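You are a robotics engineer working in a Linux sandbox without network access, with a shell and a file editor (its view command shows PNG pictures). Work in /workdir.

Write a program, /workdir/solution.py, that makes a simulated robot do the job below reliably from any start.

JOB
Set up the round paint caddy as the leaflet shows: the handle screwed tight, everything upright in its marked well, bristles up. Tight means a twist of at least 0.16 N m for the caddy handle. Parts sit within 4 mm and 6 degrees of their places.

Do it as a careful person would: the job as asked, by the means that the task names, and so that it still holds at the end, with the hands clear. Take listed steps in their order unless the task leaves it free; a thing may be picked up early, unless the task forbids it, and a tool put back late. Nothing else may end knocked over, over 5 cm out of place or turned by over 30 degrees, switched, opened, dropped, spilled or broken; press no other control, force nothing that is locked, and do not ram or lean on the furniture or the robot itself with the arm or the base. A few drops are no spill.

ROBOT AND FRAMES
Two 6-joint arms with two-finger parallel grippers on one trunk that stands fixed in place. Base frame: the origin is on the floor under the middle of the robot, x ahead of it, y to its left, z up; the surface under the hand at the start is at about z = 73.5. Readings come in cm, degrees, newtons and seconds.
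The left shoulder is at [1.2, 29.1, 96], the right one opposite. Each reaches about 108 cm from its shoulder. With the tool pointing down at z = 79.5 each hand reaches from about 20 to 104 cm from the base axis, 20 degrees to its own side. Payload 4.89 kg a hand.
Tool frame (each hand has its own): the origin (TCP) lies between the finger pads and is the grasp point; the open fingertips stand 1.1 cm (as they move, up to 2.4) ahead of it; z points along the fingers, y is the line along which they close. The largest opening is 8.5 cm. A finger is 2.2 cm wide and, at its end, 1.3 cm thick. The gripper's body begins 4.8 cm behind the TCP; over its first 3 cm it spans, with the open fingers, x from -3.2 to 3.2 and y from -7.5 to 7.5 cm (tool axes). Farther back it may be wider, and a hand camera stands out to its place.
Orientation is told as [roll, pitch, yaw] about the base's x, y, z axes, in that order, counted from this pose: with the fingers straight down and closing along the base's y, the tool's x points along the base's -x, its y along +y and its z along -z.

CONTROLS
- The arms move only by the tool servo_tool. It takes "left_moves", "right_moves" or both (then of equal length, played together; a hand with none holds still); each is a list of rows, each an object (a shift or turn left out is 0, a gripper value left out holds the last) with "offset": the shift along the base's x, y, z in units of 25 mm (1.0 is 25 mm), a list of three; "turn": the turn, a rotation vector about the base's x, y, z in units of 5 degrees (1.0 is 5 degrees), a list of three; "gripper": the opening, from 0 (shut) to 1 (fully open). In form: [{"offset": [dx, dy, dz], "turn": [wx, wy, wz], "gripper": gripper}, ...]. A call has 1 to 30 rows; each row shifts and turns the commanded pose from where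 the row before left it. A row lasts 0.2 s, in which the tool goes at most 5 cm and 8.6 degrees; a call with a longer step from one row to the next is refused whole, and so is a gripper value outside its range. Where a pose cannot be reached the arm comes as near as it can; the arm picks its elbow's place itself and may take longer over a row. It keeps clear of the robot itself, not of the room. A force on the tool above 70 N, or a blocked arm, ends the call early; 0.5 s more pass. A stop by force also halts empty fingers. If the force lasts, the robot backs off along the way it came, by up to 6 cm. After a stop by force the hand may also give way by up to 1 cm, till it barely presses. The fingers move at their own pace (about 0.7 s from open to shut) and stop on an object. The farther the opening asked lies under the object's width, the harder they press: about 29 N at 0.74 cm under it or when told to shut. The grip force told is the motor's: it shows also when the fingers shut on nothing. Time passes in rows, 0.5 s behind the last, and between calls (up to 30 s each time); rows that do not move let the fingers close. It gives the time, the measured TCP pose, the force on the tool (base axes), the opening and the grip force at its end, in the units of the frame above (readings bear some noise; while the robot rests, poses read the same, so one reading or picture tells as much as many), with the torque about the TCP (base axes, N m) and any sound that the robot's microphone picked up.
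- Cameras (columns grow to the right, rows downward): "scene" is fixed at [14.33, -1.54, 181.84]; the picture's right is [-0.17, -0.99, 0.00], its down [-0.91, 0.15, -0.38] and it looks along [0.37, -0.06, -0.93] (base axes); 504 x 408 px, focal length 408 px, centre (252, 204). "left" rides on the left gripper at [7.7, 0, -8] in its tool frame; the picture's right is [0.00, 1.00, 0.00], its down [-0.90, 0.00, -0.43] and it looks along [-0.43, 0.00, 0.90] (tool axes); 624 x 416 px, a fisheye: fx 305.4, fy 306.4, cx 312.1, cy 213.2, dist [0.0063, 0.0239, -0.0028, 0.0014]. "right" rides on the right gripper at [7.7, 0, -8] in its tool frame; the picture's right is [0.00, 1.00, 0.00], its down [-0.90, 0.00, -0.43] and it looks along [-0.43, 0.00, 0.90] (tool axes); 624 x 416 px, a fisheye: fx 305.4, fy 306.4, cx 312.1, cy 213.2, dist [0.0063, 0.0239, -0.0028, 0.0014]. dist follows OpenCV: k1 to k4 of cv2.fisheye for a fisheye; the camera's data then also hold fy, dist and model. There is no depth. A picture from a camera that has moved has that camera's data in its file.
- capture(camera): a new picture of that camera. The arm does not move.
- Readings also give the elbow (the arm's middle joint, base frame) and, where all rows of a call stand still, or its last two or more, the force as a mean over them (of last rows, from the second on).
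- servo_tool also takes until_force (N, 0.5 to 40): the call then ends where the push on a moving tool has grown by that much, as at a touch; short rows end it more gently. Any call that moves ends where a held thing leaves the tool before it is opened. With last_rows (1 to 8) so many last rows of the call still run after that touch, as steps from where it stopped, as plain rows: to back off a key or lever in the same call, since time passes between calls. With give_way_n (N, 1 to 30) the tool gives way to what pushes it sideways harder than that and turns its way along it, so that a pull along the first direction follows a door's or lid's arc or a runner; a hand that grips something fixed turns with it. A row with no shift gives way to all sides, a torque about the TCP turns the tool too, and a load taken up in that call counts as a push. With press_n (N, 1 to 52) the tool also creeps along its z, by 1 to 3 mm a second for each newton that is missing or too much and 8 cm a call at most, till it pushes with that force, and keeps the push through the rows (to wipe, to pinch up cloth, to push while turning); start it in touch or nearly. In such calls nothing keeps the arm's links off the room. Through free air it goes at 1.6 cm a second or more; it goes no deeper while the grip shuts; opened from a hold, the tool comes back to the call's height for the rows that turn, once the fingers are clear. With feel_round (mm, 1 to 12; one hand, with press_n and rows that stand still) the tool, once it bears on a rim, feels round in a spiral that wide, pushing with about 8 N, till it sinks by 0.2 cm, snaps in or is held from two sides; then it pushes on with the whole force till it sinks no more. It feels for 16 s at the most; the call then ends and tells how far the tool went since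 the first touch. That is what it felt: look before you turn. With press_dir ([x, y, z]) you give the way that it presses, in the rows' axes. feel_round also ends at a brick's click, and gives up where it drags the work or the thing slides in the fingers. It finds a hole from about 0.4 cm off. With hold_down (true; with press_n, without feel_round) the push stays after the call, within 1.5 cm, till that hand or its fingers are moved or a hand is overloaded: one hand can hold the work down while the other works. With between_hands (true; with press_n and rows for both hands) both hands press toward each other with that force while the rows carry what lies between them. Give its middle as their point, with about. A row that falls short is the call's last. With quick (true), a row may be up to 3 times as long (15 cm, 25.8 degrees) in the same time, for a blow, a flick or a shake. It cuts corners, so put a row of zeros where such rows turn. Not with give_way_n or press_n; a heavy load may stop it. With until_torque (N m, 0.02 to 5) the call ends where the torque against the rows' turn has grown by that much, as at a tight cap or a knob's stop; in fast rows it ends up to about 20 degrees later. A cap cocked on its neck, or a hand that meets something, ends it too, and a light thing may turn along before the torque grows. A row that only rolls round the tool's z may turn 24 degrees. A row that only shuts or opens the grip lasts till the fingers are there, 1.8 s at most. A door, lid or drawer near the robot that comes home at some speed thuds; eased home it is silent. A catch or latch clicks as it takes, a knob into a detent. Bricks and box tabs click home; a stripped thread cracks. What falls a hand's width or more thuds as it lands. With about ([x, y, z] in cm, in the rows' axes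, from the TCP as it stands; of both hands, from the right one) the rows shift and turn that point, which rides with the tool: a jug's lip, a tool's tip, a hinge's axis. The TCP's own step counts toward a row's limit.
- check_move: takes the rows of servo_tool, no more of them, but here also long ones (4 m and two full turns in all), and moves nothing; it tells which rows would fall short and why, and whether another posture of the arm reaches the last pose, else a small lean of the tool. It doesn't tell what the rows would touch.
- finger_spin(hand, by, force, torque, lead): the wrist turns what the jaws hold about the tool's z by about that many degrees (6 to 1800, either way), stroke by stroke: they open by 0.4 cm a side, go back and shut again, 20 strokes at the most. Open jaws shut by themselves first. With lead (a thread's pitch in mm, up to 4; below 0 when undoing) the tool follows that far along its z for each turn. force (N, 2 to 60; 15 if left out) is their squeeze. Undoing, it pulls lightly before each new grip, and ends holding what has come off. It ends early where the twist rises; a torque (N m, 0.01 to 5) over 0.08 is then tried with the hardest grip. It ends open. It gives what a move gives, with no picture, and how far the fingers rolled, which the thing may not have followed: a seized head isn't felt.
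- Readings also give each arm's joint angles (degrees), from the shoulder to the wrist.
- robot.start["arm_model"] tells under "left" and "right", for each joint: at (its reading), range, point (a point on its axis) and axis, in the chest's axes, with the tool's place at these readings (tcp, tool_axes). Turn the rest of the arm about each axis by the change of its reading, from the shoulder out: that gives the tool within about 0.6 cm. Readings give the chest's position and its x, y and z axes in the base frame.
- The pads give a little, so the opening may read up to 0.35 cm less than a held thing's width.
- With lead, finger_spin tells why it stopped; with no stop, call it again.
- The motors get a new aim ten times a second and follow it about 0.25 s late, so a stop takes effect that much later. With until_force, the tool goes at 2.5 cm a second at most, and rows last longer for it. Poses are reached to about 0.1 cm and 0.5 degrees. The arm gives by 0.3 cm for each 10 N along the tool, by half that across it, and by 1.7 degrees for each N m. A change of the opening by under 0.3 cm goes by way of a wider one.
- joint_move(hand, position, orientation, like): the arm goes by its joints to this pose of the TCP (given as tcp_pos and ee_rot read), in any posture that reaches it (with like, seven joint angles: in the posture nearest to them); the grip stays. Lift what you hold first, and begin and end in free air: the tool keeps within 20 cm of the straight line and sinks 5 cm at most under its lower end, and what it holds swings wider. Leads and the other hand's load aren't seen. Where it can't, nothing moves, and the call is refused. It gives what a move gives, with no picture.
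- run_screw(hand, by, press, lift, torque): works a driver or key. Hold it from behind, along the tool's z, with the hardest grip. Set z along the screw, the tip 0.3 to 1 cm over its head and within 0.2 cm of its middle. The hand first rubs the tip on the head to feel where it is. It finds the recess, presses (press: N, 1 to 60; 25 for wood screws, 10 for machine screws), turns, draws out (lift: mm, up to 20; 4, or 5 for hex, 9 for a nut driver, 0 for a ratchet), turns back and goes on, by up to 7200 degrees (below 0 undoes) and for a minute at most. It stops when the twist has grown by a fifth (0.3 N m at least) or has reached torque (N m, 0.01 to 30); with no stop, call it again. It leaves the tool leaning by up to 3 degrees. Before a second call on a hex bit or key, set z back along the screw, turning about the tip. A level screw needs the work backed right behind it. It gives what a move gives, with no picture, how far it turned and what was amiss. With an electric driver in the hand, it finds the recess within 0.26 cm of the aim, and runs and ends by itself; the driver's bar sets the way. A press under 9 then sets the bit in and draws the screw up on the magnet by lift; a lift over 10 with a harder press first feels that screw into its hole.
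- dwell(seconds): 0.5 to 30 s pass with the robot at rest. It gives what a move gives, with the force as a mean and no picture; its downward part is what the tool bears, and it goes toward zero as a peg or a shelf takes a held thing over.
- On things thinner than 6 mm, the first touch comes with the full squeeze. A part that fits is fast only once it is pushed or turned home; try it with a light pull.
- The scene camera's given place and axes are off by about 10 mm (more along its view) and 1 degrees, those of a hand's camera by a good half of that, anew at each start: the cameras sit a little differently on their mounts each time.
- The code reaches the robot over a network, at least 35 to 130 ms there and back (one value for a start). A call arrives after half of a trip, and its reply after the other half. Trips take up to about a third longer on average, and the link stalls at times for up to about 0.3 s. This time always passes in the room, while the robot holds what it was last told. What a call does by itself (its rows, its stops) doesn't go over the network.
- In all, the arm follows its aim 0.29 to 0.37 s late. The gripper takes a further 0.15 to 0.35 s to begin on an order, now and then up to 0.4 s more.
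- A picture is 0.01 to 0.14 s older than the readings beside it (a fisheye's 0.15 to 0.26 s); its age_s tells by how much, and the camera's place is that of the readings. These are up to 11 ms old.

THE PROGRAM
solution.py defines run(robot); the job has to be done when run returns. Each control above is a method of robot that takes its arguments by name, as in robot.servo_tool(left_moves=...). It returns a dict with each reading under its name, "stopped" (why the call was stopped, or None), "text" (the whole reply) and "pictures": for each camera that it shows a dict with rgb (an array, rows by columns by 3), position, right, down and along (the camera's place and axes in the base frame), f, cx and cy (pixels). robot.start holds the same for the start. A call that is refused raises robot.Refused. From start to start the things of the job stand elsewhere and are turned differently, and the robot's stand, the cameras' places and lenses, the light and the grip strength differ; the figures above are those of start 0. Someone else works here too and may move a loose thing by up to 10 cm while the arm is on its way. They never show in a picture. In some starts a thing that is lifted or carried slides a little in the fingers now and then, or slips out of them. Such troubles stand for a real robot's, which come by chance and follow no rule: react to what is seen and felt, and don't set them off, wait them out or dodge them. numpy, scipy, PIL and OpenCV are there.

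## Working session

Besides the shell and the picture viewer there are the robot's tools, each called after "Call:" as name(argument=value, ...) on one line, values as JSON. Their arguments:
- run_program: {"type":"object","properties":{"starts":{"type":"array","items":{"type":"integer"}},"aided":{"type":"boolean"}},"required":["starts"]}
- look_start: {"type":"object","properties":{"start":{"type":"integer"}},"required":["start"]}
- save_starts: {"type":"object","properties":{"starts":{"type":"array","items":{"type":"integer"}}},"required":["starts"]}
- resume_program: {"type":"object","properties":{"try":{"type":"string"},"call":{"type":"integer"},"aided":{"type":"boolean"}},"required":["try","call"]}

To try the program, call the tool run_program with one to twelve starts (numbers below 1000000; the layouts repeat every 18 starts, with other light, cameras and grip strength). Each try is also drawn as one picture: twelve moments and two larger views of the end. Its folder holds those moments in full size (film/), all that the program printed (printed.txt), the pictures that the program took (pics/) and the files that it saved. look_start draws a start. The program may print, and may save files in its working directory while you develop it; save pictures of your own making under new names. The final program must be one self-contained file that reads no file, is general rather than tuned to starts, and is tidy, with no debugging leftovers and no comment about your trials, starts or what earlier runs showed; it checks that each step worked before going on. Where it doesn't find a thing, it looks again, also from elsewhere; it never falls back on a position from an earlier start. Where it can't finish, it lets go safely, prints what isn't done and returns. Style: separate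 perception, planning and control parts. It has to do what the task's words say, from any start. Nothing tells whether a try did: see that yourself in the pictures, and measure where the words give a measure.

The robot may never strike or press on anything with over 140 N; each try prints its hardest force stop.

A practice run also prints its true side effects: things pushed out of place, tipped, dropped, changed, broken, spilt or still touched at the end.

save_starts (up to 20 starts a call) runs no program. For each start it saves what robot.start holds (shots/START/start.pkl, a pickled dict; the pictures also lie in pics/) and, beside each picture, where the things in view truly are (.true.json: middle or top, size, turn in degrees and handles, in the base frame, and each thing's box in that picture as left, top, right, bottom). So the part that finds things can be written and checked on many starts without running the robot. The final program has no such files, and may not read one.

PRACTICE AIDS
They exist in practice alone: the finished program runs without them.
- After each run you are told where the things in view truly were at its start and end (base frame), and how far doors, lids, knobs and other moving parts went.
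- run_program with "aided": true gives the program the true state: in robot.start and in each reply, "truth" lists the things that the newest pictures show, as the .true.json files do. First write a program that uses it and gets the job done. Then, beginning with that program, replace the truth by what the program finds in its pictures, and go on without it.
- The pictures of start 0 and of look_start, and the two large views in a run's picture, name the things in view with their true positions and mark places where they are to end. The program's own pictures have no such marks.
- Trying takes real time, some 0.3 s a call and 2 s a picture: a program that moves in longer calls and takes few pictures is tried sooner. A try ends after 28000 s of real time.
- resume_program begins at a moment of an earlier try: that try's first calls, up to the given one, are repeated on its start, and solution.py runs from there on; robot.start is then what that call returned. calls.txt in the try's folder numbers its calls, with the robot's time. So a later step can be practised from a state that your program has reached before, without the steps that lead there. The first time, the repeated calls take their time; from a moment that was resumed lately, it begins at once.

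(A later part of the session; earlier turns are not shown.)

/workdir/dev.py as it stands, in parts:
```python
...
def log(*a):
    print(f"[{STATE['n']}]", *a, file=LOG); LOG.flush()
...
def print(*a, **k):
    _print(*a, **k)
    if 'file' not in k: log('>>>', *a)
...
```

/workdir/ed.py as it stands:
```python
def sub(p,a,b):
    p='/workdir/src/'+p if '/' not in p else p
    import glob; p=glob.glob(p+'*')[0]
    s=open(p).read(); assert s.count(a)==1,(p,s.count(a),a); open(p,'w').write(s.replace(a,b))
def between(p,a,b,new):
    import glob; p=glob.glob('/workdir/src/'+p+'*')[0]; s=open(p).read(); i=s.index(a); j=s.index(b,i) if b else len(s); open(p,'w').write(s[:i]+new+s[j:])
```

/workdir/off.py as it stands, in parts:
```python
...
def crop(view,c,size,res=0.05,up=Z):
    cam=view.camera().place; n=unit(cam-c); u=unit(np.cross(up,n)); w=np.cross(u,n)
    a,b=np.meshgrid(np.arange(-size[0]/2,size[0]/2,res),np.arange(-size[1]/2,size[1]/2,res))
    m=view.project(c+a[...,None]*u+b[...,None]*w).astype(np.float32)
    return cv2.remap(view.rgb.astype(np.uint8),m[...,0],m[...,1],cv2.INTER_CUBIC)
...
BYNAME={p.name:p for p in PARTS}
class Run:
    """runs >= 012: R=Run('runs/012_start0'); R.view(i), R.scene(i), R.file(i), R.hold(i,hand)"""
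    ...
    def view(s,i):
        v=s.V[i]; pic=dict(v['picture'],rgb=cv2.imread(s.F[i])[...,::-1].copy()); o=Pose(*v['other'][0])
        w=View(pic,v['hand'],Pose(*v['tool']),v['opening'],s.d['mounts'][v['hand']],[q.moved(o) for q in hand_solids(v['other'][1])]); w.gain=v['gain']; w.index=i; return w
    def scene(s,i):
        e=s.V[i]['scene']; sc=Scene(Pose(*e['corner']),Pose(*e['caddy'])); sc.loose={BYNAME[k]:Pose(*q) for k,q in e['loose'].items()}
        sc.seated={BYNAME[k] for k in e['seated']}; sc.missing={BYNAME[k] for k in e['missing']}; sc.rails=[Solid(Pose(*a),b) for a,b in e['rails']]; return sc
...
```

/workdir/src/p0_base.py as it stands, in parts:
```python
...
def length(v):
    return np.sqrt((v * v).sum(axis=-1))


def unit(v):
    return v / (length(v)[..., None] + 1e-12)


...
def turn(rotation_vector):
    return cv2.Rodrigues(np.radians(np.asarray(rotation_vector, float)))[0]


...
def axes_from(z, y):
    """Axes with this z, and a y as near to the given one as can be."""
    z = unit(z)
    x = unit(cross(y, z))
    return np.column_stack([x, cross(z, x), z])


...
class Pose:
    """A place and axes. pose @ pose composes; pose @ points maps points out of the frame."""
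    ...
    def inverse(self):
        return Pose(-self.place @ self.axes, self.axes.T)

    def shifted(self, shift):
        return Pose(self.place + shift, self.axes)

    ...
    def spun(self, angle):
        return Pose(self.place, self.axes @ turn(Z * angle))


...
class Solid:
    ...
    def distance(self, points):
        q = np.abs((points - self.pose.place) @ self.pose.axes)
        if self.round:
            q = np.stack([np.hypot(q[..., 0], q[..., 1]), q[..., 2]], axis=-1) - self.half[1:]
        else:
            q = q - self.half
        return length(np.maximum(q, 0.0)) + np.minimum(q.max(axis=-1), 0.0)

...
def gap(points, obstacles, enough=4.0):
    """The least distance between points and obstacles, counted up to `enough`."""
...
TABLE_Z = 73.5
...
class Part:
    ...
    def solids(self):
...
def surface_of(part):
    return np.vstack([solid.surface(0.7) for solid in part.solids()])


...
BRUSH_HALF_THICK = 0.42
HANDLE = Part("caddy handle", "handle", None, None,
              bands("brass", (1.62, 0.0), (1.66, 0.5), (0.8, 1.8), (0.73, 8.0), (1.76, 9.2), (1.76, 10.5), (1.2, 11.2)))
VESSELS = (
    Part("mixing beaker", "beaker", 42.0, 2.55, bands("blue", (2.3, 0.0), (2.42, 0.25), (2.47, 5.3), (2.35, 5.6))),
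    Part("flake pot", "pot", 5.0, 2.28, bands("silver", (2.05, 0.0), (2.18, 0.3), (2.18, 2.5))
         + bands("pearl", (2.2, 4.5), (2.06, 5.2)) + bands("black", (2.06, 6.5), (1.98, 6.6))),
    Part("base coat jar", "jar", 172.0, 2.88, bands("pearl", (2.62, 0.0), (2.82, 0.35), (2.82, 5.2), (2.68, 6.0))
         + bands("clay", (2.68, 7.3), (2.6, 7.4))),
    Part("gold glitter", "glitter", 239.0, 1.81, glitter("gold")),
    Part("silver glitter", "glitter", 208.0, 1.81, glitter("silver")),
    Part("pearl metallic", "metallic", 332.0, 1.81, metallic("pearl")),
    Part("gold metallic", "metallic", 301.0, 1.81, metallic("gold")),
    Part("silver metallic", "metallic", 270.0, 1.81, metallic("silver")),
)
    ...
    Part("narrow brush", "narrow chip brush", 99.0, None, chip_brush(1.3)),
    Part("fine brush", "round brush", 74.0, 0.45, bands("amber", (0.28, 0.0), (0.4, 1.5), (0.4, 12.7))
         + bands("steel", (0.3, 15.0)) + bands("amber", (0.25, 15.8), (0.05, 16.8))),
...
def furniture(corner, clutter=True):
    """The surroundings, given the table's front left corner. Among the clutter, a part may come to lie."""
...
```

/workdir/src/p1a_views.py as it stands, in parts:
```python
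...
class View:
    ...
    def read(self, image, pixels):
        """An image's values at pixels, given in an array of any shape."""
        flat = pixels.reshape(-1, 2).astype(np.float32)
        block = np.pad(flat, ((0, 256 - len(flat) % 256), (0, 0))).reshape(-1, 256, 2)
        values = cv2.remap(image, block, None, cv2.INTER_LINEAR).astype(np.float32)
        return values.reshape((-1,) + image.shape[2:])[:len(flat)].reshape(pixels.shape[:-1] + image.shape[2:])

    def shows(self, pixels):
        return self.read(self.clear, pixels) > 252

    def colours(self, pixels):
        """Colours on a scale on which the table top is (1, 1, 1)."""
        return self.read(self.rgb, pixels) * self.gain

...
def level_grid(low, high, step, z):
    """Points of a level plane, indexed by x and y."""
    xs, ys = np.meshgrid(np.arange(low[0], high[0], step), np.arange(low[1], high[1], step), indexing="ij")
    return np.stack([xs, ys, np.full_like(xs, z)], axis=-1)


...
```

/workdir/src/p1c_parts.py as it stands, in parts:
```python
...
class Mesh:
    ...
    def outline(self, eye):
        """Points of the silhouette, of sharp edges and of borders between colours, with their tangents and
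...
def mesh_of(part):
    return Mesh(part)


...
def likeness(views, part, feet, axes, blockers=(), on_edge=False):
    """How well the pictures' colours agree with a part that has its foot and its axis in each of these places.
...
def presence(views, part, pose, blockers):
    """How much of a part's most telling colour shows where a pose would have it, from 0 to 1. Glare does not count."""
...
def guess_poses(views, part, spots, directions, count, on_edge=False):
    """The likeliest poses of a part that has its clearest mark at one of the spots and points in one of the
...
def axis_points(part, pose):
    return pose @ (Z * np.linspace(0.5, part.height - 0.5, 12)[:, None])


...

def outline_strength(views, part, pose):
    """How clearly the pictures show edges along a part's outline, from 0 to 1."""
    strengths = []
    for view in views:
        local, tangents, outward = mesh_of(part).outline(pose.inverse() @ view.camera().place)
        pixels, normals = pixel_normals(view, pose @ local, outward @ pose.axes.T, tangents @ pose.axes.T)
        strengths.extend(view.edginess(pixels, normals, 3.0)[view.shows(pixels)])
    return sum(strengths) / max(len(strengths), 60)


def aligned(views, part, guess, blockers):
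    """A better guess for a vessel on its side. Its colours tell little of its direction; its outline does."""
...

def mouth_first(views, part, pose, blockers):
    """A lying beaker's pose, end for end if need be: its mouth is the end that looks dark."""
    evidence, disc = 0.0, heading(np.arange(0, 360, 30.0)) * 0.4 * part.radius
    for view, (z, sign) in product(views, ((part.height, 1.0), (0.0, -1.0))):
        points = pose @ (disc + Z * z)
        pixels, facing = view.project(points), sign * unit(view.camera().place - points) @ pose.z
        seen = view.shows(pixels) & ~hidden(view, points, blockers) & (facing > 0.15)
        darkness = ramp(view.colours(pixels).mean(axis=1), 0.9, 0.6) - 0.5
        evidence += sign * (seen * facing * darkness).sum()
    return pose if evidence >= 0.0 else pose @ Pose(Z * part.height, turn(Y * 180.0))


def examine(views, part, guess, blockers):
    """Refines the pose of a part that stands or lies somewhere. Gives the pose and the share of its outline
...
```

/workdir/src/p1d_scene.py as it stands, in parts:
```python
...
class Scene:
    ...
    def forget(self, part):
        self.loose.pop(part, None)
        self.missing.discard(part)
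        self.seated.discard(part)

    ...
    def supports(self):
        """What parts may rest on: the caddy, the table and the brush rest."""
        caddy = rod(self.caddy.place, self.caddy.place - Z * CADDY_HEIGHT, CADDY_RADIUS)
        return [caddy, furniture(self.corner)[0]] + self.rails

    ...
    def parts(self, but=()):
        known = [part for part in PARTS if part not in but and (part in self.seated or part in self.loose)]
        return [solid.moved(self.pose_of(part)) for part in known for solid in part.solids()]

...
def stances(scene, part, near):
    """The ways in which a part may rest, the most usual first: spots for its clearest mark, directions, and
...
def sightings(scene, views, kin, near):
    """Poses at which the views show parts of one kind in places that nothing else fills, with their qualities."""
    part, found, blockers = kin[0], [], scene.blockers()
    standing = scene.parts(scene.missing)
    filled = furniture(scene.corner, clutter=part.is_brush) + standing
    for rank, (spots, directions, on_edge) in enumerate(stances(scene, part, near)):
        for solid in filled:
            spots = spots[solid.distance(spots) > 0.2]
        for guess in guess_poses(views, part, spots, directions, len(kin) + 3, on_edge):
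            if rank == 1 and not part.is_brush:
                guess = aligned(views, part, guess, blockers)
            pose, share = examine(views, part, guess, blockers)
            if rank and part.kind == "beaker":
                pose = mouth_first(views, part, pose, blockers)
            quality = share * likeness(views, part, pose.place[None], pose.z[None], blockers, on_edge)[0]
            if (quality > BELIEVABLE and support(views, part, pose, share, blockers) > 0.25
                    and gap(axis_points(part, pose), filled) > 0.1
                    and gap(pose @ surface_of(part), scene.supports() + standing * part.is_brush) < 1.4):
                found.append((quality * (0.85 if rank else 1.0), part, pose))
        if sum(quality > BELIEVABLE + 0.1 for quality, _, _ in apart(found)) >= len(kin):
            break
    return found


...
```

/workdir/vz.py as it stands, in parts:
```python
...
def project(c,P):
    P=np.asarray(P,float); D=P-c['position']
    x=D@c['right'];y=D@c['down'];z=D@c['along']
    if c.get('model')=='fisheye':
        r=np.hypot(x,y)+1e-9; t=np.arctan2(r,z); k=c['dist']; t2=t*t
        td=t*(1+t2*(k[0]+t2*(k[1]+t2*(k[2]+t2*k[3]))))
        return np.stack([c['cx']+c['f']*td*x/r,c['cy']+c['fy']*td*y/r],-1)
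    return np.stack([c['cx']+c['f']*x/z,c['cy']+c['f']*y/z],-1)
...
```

```bash
cd /workdir; export OMP_NUM_THREADS=1 OPENBLAS_NUM_THREADS=1; cat > dbg.py <<'E'
"""dbg.py run part first count : why a search fails"""
exec(open('/workdir/off.py').read())
R=Run('runs/'+sys.argv[1]); part=BYNAME[sys.argv[2]]; s=int(sys.argv[3]); n=int(sys.argv[4]); V=[R.view(i) for i in range(s,s+n)]; sc=R.scene(s); sc.missing.add(part)
T=[q for v in R.V[s:s+n+2] for q in (v['truth'] or []) if all(w in q['name'] for w in part.name.split())]; c=np.array(T[-1]['centre']); print('TRUE',c,T[-1]['tilt'],T[-1]['yaw'])
blockers=sc.blockers(); standing=sc.parts(sc.missing); filled=furniture(sc.corner,part.is_brush)+standing
for rank,(spots,directions,on_edge) in enumerate(stances(sc,part,c if len(sys.argv)>5 else None)):
    for solid in filled: spots=spots[solid.distance(spots)>0.2]
    for g in guess_poses(V,part,spots,directions,4,on_edge):
        g0=g
        if rank==1 and not part.is_brush: g=aligned(V,part,g,blockers)
        pose,share=examine(V,part,g,blockers)
        print(rank,g0@(Z*part.height/2),g0.z,pose@(Z*part.height/2),pose.z,'sh %.2f'%share,'lk %.2f'%likeness(V,part,pose.place[None],pose.z[None],blockers,on_edge)[0],'pr %.2f'%presence(V,part,pose,blockers),'gap %.2f %.2f'%(gap(axis_points(part,pose),filled),gap(pose@surface_of(part),sc.supports())))
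w=part.height+8
cv2.imwrite('v/a.png',np.hstack([crop(v,c,(w,w),w/300) for v in V])[...,::-1])
E
python3 dbg.py 021_start6 "flake pot" 23 4; cp v/a.png v/b.png;  python3 dbg.py 021_start5 "narrow brush" 63 4; cp v/a.png v/c.png; python3 dbg.py 021_start5 "narrow brush" 113 4; python3 -c "
import cv2,numpy as np; cv2.imwrite('v/a.png',np.vstack([cv2.imread('v/%s.png'%k)[:300,:1200] for k in 'bca']))"
```

```text
TRUE [ 59.9 -12.2  75.7] 90 -47.0
0 [ 53.84 -31.57  76.8 ] [0. 0. 1.] [ 55.24 -31.48  76.8 ] [0. 0. 1.] sh 0.18 lk 0.52 pr 0.62 gap 0.50 0.00
0 [70.49 12.53 81.2 ] [0. 0. 1.] [69.64 11.89 81.2 ] [0. 0. 1.] sh 0.25 lk 0.63 pr 1.00 gap 4.00 -0.00
0 [78.14 19.28 76.8 ] [0. 0. 1.] [77.97 18.97 76.8 ] [0. 0. 1.] sh 0.23 lk 0.67 pr 1.00 gap 0.50 0.00
0 [72.74 10.73 81.2 ] [0. 0. 1.] [71.78  9.99 81.2 ] [0. 0. 1.] sh 0.22 lk 0.54 pr 1.00 gap 4.00 -0.00
1 [ 59.59 -11.23  75.7 ] [-0.5   0.87  0.  ] [ 59.68 -10.22  75.7 ] [-0.19  0.98  0.  ] sh 0.40 lk 0.50 pr 1.00 gap 2.20 -1.84
1 [57.93 -6.72 75.7 ] [ 0.34 -0.94  0.  ] [57.86 -4.99 75.12] [ 0.42 -0.9  -0.1 ] sh 0.66 lk 0.00 pr 1.00 gap 1.34 -2.19
1 [ 59.15 -11.67  75.7 ] [-0.87  0.5   0.  ] [ 60.2  -12.51  75.7 ] [-0.77  0.64  0.  ] sh 0.25 lk 0.59 pr 1.00 gap 2.20 0.01
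1 [ 56.99 -12.47  75.7 ] [0. 1. 0.] [ 59.17 -11.93  75.7 ] [0.17 0.99 0.  ] sh 0.35 lk 0.69 pr 1.00 gap 2.20 0.01
TRUE [ 60.4 -29.2  73.9] 90 18.0
0 [ 88.82 -51.89  75.12] [-0.17  0.98  0.  ] [ 89.06 -51.88  75.12] [-0.14  0.99  0.  ] sh 0.33 lk 0.00 pr 0.01 gap 1.62 1.20
0 [ 84.07 -52.29  75.12] [-0.34  0.94  0.  ] [ 84.07 -52.29  75.12] [-0.34  0.94  0.  ] sh 0.00 lk 0.00 pr 0.00 gap -0.32 1.20
0 [ 88.06 -48.17  75.12] [ 0.09 -1.    0.  ] [ 87.9  -48.14  75.12] [ 0.1 -1.   0. ] sh 0.43 lk 0.00 pr 0.05 gap 1.62 1.20
0 [ 86.5  -51.42  75.12] [0.26 0.97 0.  ] [ 86.43 -51.41  75.12] [0.25 0.97 0.  ] sh 0.23 lk 0.00 pr 0.00 gap 1.62 1.20
1 [ 89.72 -50.54  73.92] [-0.17  0.98  0.  ] [ 90.17 -50.2   73.92] [-0.12  0.99  0.  ] sh 0.40 lk 0.00 pr 0.12 gap 0.42 0.00
1 [ 88.65 -48.68  73.92] [ 0.34 -0.94  0.  ] [ 88.93 -48.85  73.92] [ 0.29 -0.96  0.  ] sh 0.29 lk 0.00 pr 0.00 gap 0.42 0.00
1 [ 89.31 -48.18  73.92] [ 0.17 -0.98  0.  ] [ 89.37 -48.05  73.92] [ 0.06 -1.    0.  ] sh 0.42 lk 0.00 pr 0.06 gap 0.42 0.00
1 [ 85.42 -52.29  73.92] [-0.34  0.94  0.  ] [ 86.1  -52.3   73.92] [-0.21  0.98  0.  ] sh 0.10 lk 0.00 pr 0.00 gap 0.42 0.00
2 [ 87.57 -50.52  74.8 ] [-0.26  0.97  0.  ] [ 87.38 -50.59  74.8 ] [-0.29  0.96  0.  ] sh 0.26 lk 0.00 pr 0.00 gap 1.30 0.00
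2 [ 84.07 -51.84  74.8 ] [-0.34  0.94  0.  ] [ 84.07 -51.84  74.8 ] [-0.34  0.94  0.  ] sh 0.00 lk 0.00 pr 0.00 gap -0.32 0.00
2 [ 87.71 -48.16  74.8 ] [-0. -1.  0.] [ 88.11 -48.37  74.8 ] [-0.08 -1.    0.  ] sh 0.32 lk 0.00 pr 0.07 gap 1.30 0.00
2 [ 86.61 -50.99  74.8 ] [0.17 0.98 0.  ] [ 86.56 -50.98  74.8 ] [0.15 0.99 0.  ] sh 0.20 lk 0.00 pr 0.00 gap 1.30 0.00
TRUE [ 51.9 -23.2  73.9] 90 -12.0
0 [ 56.87 -41.54  75.12] [-0.17  0.98  0.  ] [ 56.25 -41.81  75.12] [-0.18  0.98  0.  ] sh 0.13 lk 0.21 pr 0.98 gap -0.38 1.20
0 [71.28 12.82 75.12] [ 0.57 -0.82  0.  ] [71.28 12.82 75.12] [ 0.57 -0.82  0.  ] sh 0.00 lk 0.00 pr 0.00 gap 1.16 -2.04
0 [ 57.77 -46.94  75.12] [-0.17  0.98  0.  ] [ 58.05 -47.59  75.12] [-0.29  0.96  0.  ] sh 0.19 lk 0.10 pr 0.87 gap -0.38 1.20
0 [71.55 12.97 75.12] [ 0.34 -0.94  0.  ] [72.05 13.44 75.12] [ 0.27 -0.96  0.  ] sh 0.24 lk 0.00 pr 0.00 gap 0.90 -2.04
1 [69.85  1.75 78.32] [ 0.26 -0.97  0.  ] [70.21  2.   78.32] [ 0.3  -0.95  0.  ] sh 0.23 lk 0.12 pr 0.40 gap -1.39 -0.00
1 [69.06 -0.59 78.32] [0.17 0.98 0.  ] [68.54 -0.13 78.32] [0.17 0.99 0.  ] sh 0.31 lk 0.30 pr 0.70 gap -2.21 -0.00
1 [70.38  0.96 78.32] [0.57 0.82 0.  ] [70.    1.18 78.32] [0.5  0.87 0.  ] sh 0.30 lk 0.17 pr 0.83 gap -0.42 -0.00
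1 [67.22 -1.38 78.32] [-0.17 -0.98  0.  ] [67.   -0.53 78.32] [-0.27 -0.96  0.  ] sh 0.19 lk 0.24 pr 0.65 gap -1.52 -0.00
2 [70.67  0.64 79.2 ] [0.71 0.71 0.  ] [70.41  0.99 79.2 ] [0.63 0.77 0.  ] sh 0.21 lk 0.35 pr 0.90 gap -0.50 0.00
2 [67.6   6.74 79.2 ] [-0.87  0.5   0.  ] [66.97  6.39 79.2 ] [-0.9   0.43  0.  ] sh 0.16 lk 0.25 pr 0.57 gap 0.06 0.00
2 [68.15 -2.48 79.2 ] [-0.57 -0.82  0.  ] [68.76 -1.5  79.2 ] [-0.63 -0.78  0.  ] sh 0.28 lk 0.26 pr 0.71 gap -0.50 0.00
2 [70.11  1.75 79.2 ] [0.42 0.91 0.  ] [70.88  2.07 79.2 ] [0.4  0.92 0.  ] sh 0.17 lk 0.18 pr 0.50 gap -0.50 0.00
```

View /workdir/v/a.png

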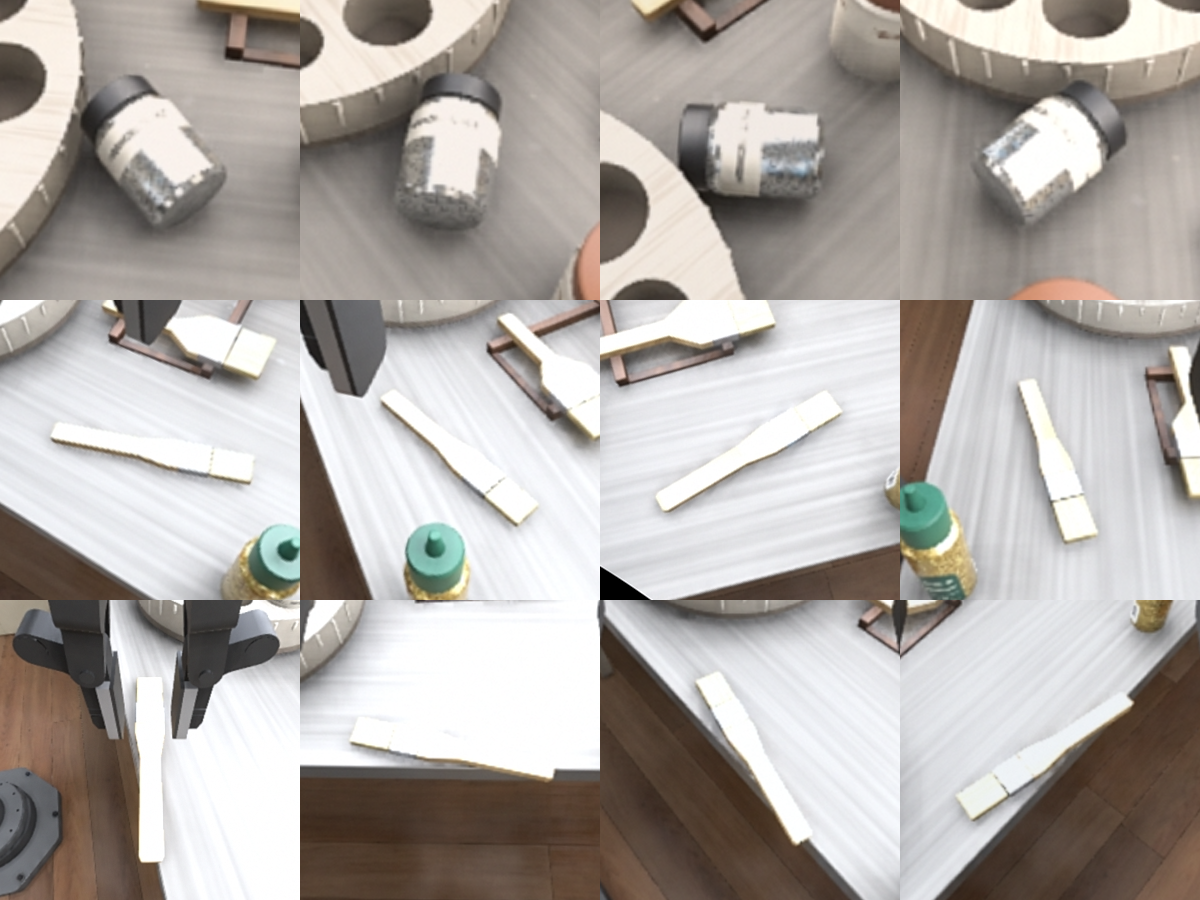

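```bash
cd /workdir; export OMP_NUM_THREADS=1 OPENBLAS_NUM_THREADS=1; python3 - <<'E'
from ed import *
between('p1c','def outline_strength','def mouth_first','''def edge_field(views, grid):
    """The edges that the views show in a level plane, as vectors at twice the angle of their normals."""
    field, seen = np.zeros(grid.shape[:2] + (2,), np.float32), np.zeros(grid.shape[:2], np.float32)
    for view in views:
        pixels = view.project(grid)
        image = cv2.GaussianBlur(np.log(view.colours(pixels) + 0.05), (0, 0), 0.7)
        dx, dy = np.gradient(image, axis=(0, 1))
        doubled = np.dstack([(dx * dx - dy * dy).sum(axis=-1), (2 * dx * dy).sum(axis=-1)])
        shown, size = ndimage.binary_erosion(view.shows(pixels), iterations=3), np.sqrt(length(doubled))
        field, seen = field + unit(doubled) * (shown * size / (size + 0.05))[..., None], seen + shown
    return cv2.GaussianBlur(field / np.maximum(seen, 2.0)[..., None], (0, 0), 0.8).astype(np.float32)


def guess_by_outline(views, part, low, high, z, filled, count, on_edge):
    """The likeliest poses of a part that lies with its axis at height z, between two corners and clear of the
    solids. This goes by edges alone, so it works where glare or shade spoil the colours."""
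    step, half = 0.25, 38
    grid = level_grid(low, high, step, z)
    field = edge_field(views, grid)
    field[np.min([solid.distance(grid) for solid in filled], axis=0) < 0.3] = 0.0
    level = Pose(-X * part.height / 2, axes_from(X, -Y)).spun(90.0 * on_edge)
    points, tangents, _ = mesh_of(part).outline(level.inverse() @ (100.0 * Z))
    poses, scores = [Pose(axes=turn(Z * angle)) @ level for angle in range(0, 360, 5)], []
    for pose in poses:
        cells = tuple(np.round((pose @ points)[:, :2] / step).astype(int).T + half)
        along, pattern = tangents @ pose.axes.T, np.zeros((2 * half + 1, 2 * half + 1, 2), np.float32)
        pattern[cells] = np.column_stack([along[:, 1] ** 2 - along[:, 0] ** 2, -2 * along[:, 0] * along[:, 1]])
        scores.append(sum(cv2.filter2D(field[..., k], -1, pattern[..., k]) for k in (0, 1)) / length(pattern).sum())
    turned, score, guesses = np.argmax(scores, axis=0), np.max(scores, axis=0), []
    while len(guesses) < count and score.max() > 0.08:
        cell = np.unravel_index(np.argmax(score), score.shape)
        score[length(grid - grid[cell]) < 2.0] = 0.0
        guess = poses[turned[cell]].shifted(grid[cell])
        guesses += [guess, end_for_end(part, guess)]
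    return guesses


def end_for_end(part, pose):
    return pose @ Pose(Z * part.height, turn(X * 180.0))


''')
sub('p1c',"pose @ Pose(Z * part.height, turn(Y * 180.0))","end_for_end(part, pose)")
sub('p1d','''            if rank == 1 and not part.is_brush:
                guess = aligned(views, part, guess, blockers)
''','')
E
cat > /tmp/a.py <<'E'
exec(open('/workdir/off.py').read())
import time
CASES=[('021_start6','flake pot',(23,27)),('021_start5','narrow brush',(63,77,91,105,114,129)),('021_start6','silver glitter',(57,)),('021_start5','base coat jar',(33,)),('021_start5','silver metallic',(52,)),('021_start8','caddy handle',(20,)),('021_start8','mixing beaker',(34,)),('021_start14','fine brush',(67,)),('018_start12','gold glitter',(91,95)),('018_start11','mixing beaker',(35,))]
for run,name,starts in CASES:
  R=Run('runs/'+run); part=BYNAME[name]
  for s in starts:
    V=[R.view(i) for i in range(s,s+4)]; sc=R.scene(s); sc.forget(part); sc.missing={part}; t=time.time()
    T=[q for v in R.V[s:s+5] for q in (v['truth'] or []) if all(w in q['name'] for w in part.name.split())][-1]
    blockers=sc.blockers(); filled=furniture(sc.corner,part.is_brush)[1:]+sc.parts(sc.missing)+sc.supports()[:1]; oe=s==129
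    z=TABLE_Z+(part.radius if oe or not part.is_brush else BRUSH_HALF_THICK)
    G=guess_by_outline(V,part,sc.corner@(-3,-115,0),sc.corner@(44,3,0),z,filled,6,oe); print(run,name,s,T['centre'],T['yaw'],'%.1fs'%(time.time()-t))
    for g in G:
        pose,share=examine(V,part,g,blockers)
        if share>0.45 or g is G[0]: print('    ',G.index(g),g@(Z*part.height/2),pose@(Z*part.height/2),pose.z,'sh %.2f'%share,'lk %.2f'%likeness(V,part,pose.place[None],pose.z[None],blockers,oe)[0],'pr %.2f'%presence(V,part,pose,blockers))
E
python3 /tmp/a.py
```

```text
021_start6 flake pot 23 [59.9, -12.2, 75.7] -47.0 1.0s
     0 [ 77.54 -20.97  75.7 ] [ 78.21 -21.4   75.7 ] [0.09 1.   0.  ] sh 0.43 lk 0.29 pr 0.56
     5 [ 77.54 -22.97  75.7 ] [ 78.07 -23.78  75.7 ] [0.09 1.   0.  ] sh 0.46 lk 0.39 pr 0.65
021_start6 flake pot 27 [59.9, -12.2, 75.7] -47.0 1.0s
     0 [ 77.54 -21.72  75.7 ] [ 77.14 -22.29  75.7 ] [0.09 1.   0.  ] sh 0.46 lk 0.38 pr 0.69
021_start5 narrow brush 63 [60.4, -29.2, 73.9] 18.0 0.9s
     0 [ 60.61 -29.16  73.92] [ 60.38 -29.18  73.92] [ 0.32 -0.95  0.  ] sh 0.70 lk 0.28 pr 0.99
     1 [ 60.61 -29.16  73.92] [ 59.94 -29.31  73.92] [-0.32  0.95  0.  ] sh 0.45 lk 0.23 pr 0.78
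021_start5 narrow brush 77 [53.5, -23.7, 73.9] -175.0 0.9s
     0 [ 51.61 -23.91  73.92] [ 51.41 -23.94  73.92] [ 0.07 -1.    0.  ] sh 0.49 lk 0.13 pr 0.23
     2 [ 53.61 -23.66  73.92] [ 53.51 -23.8   73.92] [-0.08  1.    0.  ] sh 0.68 lk 0.30 pr 1.00
021_start5 narrow brush 91 [54.7, -23.7, 73.9] 3.0 1.6s
     0 [ 51.61 -23.16  73.92] [ 51.53 -22.23  73.92] [ 0.05 -1.    0.  ] sh 0.31 lk 0.15 pr 0.43
     4 [ 54.86 -23.66  73.92] [ 54.72 -23.71  73.92] [-0.05  1.    0.  ] sh 0.66 lk 0.31 pr 1.00
021_start5 narrow brush 105 [51.9, -23.2, 73.9] -12.0 1.6s
     0 [ 51.86 -23.16  73.92] [ 51.88 -23.31  73.92] [0.22 0.98 0.  ] sh 0.74 lk 0.21 pr 1.00
021_start5 narrow brush 114 [51.9, -23.2, 73.9] -12.0 1.6s
     0 [ 52.11 -23.16  73.92] [ 51.86 -23.29  73.92] [0.21 0.98 0.  ] sh 0.71 lk 0.19 pr 0.98
021_start5 narrow brush 129 [57.1, -23.9, 74.7] -94.0 1.0s
     0 [ 56.36 -23.91  74.8 ] [ 56.22 -23.8   74.8 ] [0.09 1.   0.  ] sh 0.55 lk 0.03 pr 0.35
     2 [ 56.11 -25.91  74.8 ] [ 56.15 -24.54  74.8 ] [0.09 1.   0.  ] sh 0.45 lk 0.02 pr 0.35
021_start6 silver glitter 57 [61.5, -16.3, 77.3] 39.0 1.0s
     0 [ 77.04 -22.72  75.18] [ 76.53 -21.5   75.18] [0.05 1.   0.  ] sh 0.44 lk 0.00 pr 0.00
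     4 [ 80.79 -23.47  75.18] [ 79.78 -23.51  75.18] [0.14 0.99 0.  ] sh 0.47 lk 0.00 pr 0.00
     5 [ 80.79 -23.47  75.18] [ 79.82 -23.15  75.18] [-0. -1.  0.] sh 0.52 lk 0.00 pr 0.00
021_start5 base coat jar 33 [63.7, -17.7, 76.3] 62.0 1.0s
     0 [ 64.36 -17.91  76.32] [ 63.72 -17.8   76.32] [-0.89  0.46  0.  ] sh 0.87 lk 0.94 pr 1.00
     1 [ 64.36 -17.91  76.32] [ 63.74 -17.82  76.32] [ 0.89 -0.45  0.  ] sh 0.70 lk 0.46 pr 0.00
021_start5 silver metallic 52 [61.7, -29.1, 75.2] -81.0 1.0s
     0 [ 62.11 -29.16  75.18] [ 61.63 -29.13  75.18] [0.99 0.17 0.  ] sh 0.65 lk 0.88 pr 0.96
021_start8 caddy handle 20 [87.0, -8.4, 75.2] -50.0 1.0s
     0 [87.1  -8.33 75.26] [87.03 -8.33 75.26] [-0.76 -0.65  0.  ] sh 0.69 lk 0.78 pr 0.99
     1 [87.1  -8.33 75.26] [87.38 -8.06 75.26] [0.76 0.65 0.  ] sh 0.45 lk 0.80 pr 0.93
021_start8 mixing beaker 34 [82.5, -10.0, 75.9] 116.0 1.0s
     0 [ 78.6  -25.08  75.97] [ 78.63 -24.98  75.21] [-0.02  1.    0.03] sh 0.58 lk 0.00 pr 0.00
     1 [ 78.6  -25.08  75.97] [ 78.63 -24.84  75.25] [ 0.03 -1.   -0.05] sh 0.63 lk 0.00 pr 0.00
     2 [82.85 -9.83 75.97] [82.48 -9.99 75.97] [-0.86 -0.51  0.  ] sh 0.89 lk 0.69 pr 0.97
     3 [82.85 -9.83 75.97] [ 82.46 -10.    75.97] [0.86 0.51 0.  ] sh 0.83 lk 0.69 pr 0.95
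021_start14 fine brush 67 [69.9, 38.1, 73.9] -114.0 1.0s
     0 [69.94 37.91 73.92] [69.94 37.98 73.92] [ 0.92 -0.4   0.  ] sh 0.75 lk 0.94 pr 0.86
     1 [69.94 37.91 73.92] [69.59 38.11 73.92] [-0.92  0.4   0.  ] sh 0.63 lk 0.72 pr 0.75
     2 [55.44 37.66 73.92] [55.24 37.81 73.92] [0. 1. 0.] sh 0.55 lk 0.02 pr 0.00
     3 [55.44 37.66 73.92] [55.23 37.92 73.92] [-0. -1.  0.] sh 0.56 lk 0.00 pr 0.00
     4 [68.19 38.91 73.92] [68.35 38.66 73.92] [-0.92  0.4   0.  ] sh 0.65 lk 0.69 pr 0.72
     5 [68.19 38.91 73.92] [68.29 38.69 73.92] [ 0.92 -0.4   0.  ] sh 0.61 lk 0.66 pr 0.78
018_start12 gold glitter 91 [64.2, -34.8, 75.2] 179.0 0.9s
     0 [ 64.27 -35.11  75.18] [ 64.16 -34.8   75.18] [-0. -1.  0.] sh 0.76 lk 0.86 pr 0.94
     1 [ 64.27 -35.11  75.18] [ 64.11 -35.58  75.18] [0.11 0.99 0.  ] sh 0.53 lk 0.42 pr 0.65
     2 [ 64.27 -33.11  75.18] [ 64.14 -34.79  75.18] [ 0.01 -1.    0.  ] sh 0.72 lk 0.87 pr 0.94
     3 [ 64.27 -33.11  75.18] [ 64.25 -33.4   75.18] [0.06 1.   0.  ] sh 0.53 lk 0.28 pr 0.16
     5 [ 64.27 -31.11  75.18] [ 64.15 -32.39  75.18] [-0. -1.  0.] sh 0.46 lk 0.00 pr 0.21
018_start12 gold glitter 95 [64.2, -34.8, 75.2] 179.0 0.9s
     0 [ 64.52 -35.11  75.18] [ 64.17 -34.83  75.18] [-0. -1.  0.] sh 0.77 lk 0.81 pr 0.94
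     2 [ 63.02 -32.86  75.18] [ 63.56 -34.81  74.25] [ 0.01 -1.    0.05] sh 0.50 lk 0.25 pr 0.46
018_start11 mixing beaker 35 [45.7, 33.3, 76.0] -147.0 1.0s
     0 [46.42 33.03 75.97] [45.68 33.44 75.97] [ 0.54 -0.84  0.  ] sh 0.75 lk 0.36 pr 0.98
     1 [46.42 33.03 75.97] [45.7  33.43 75.97] [-0.55  0.84  0.  ] sh 0.88 lk 0.35 pr 0.98
```

```bash
cd /workdir && ls && wc -l src/*.py && cat build.sh
```

```text
__pycache__
ba.pkl
ba.py
build.sh
chaos.py
corners.pkl
dbg.py
dev.py
e1.py
e2.py
e3.py
e4.py
e5.py
ed.py
exp1.py
exp2.py
exp3.py
exp4.py
exp5.py
lay.py
lib0.py
lie.py
mc.py
mkres.py
mont.py
o11.py
off.py
pics
runs
shots
solution.py
src
src_v013
src_v014
start0
sv.sh
t.py
t2.py
t3.py
tp.py
v
vz.py
   334 src/p0_base.py
   240 src/p1a_views.py
    44 src/p1b_table.py
   317 src/p1c_parts.py
   302 src/p1d_scene.py
   153 src/p2a_arm.py
   304 src/p2b_plans.py
   115 src/p3a_robot.py
   333 src/p3b_skills.py
   163 src/p4_job.py
  2305 total
#!/bin/bash
cd /workdir; if [ "$1" = dev ]; then cat src/p*.py dev.py $2 > solution.py; else cat src/p*.py > solution.py; fi; python3 -m py_compile solution.py && wc -l solution.py
```

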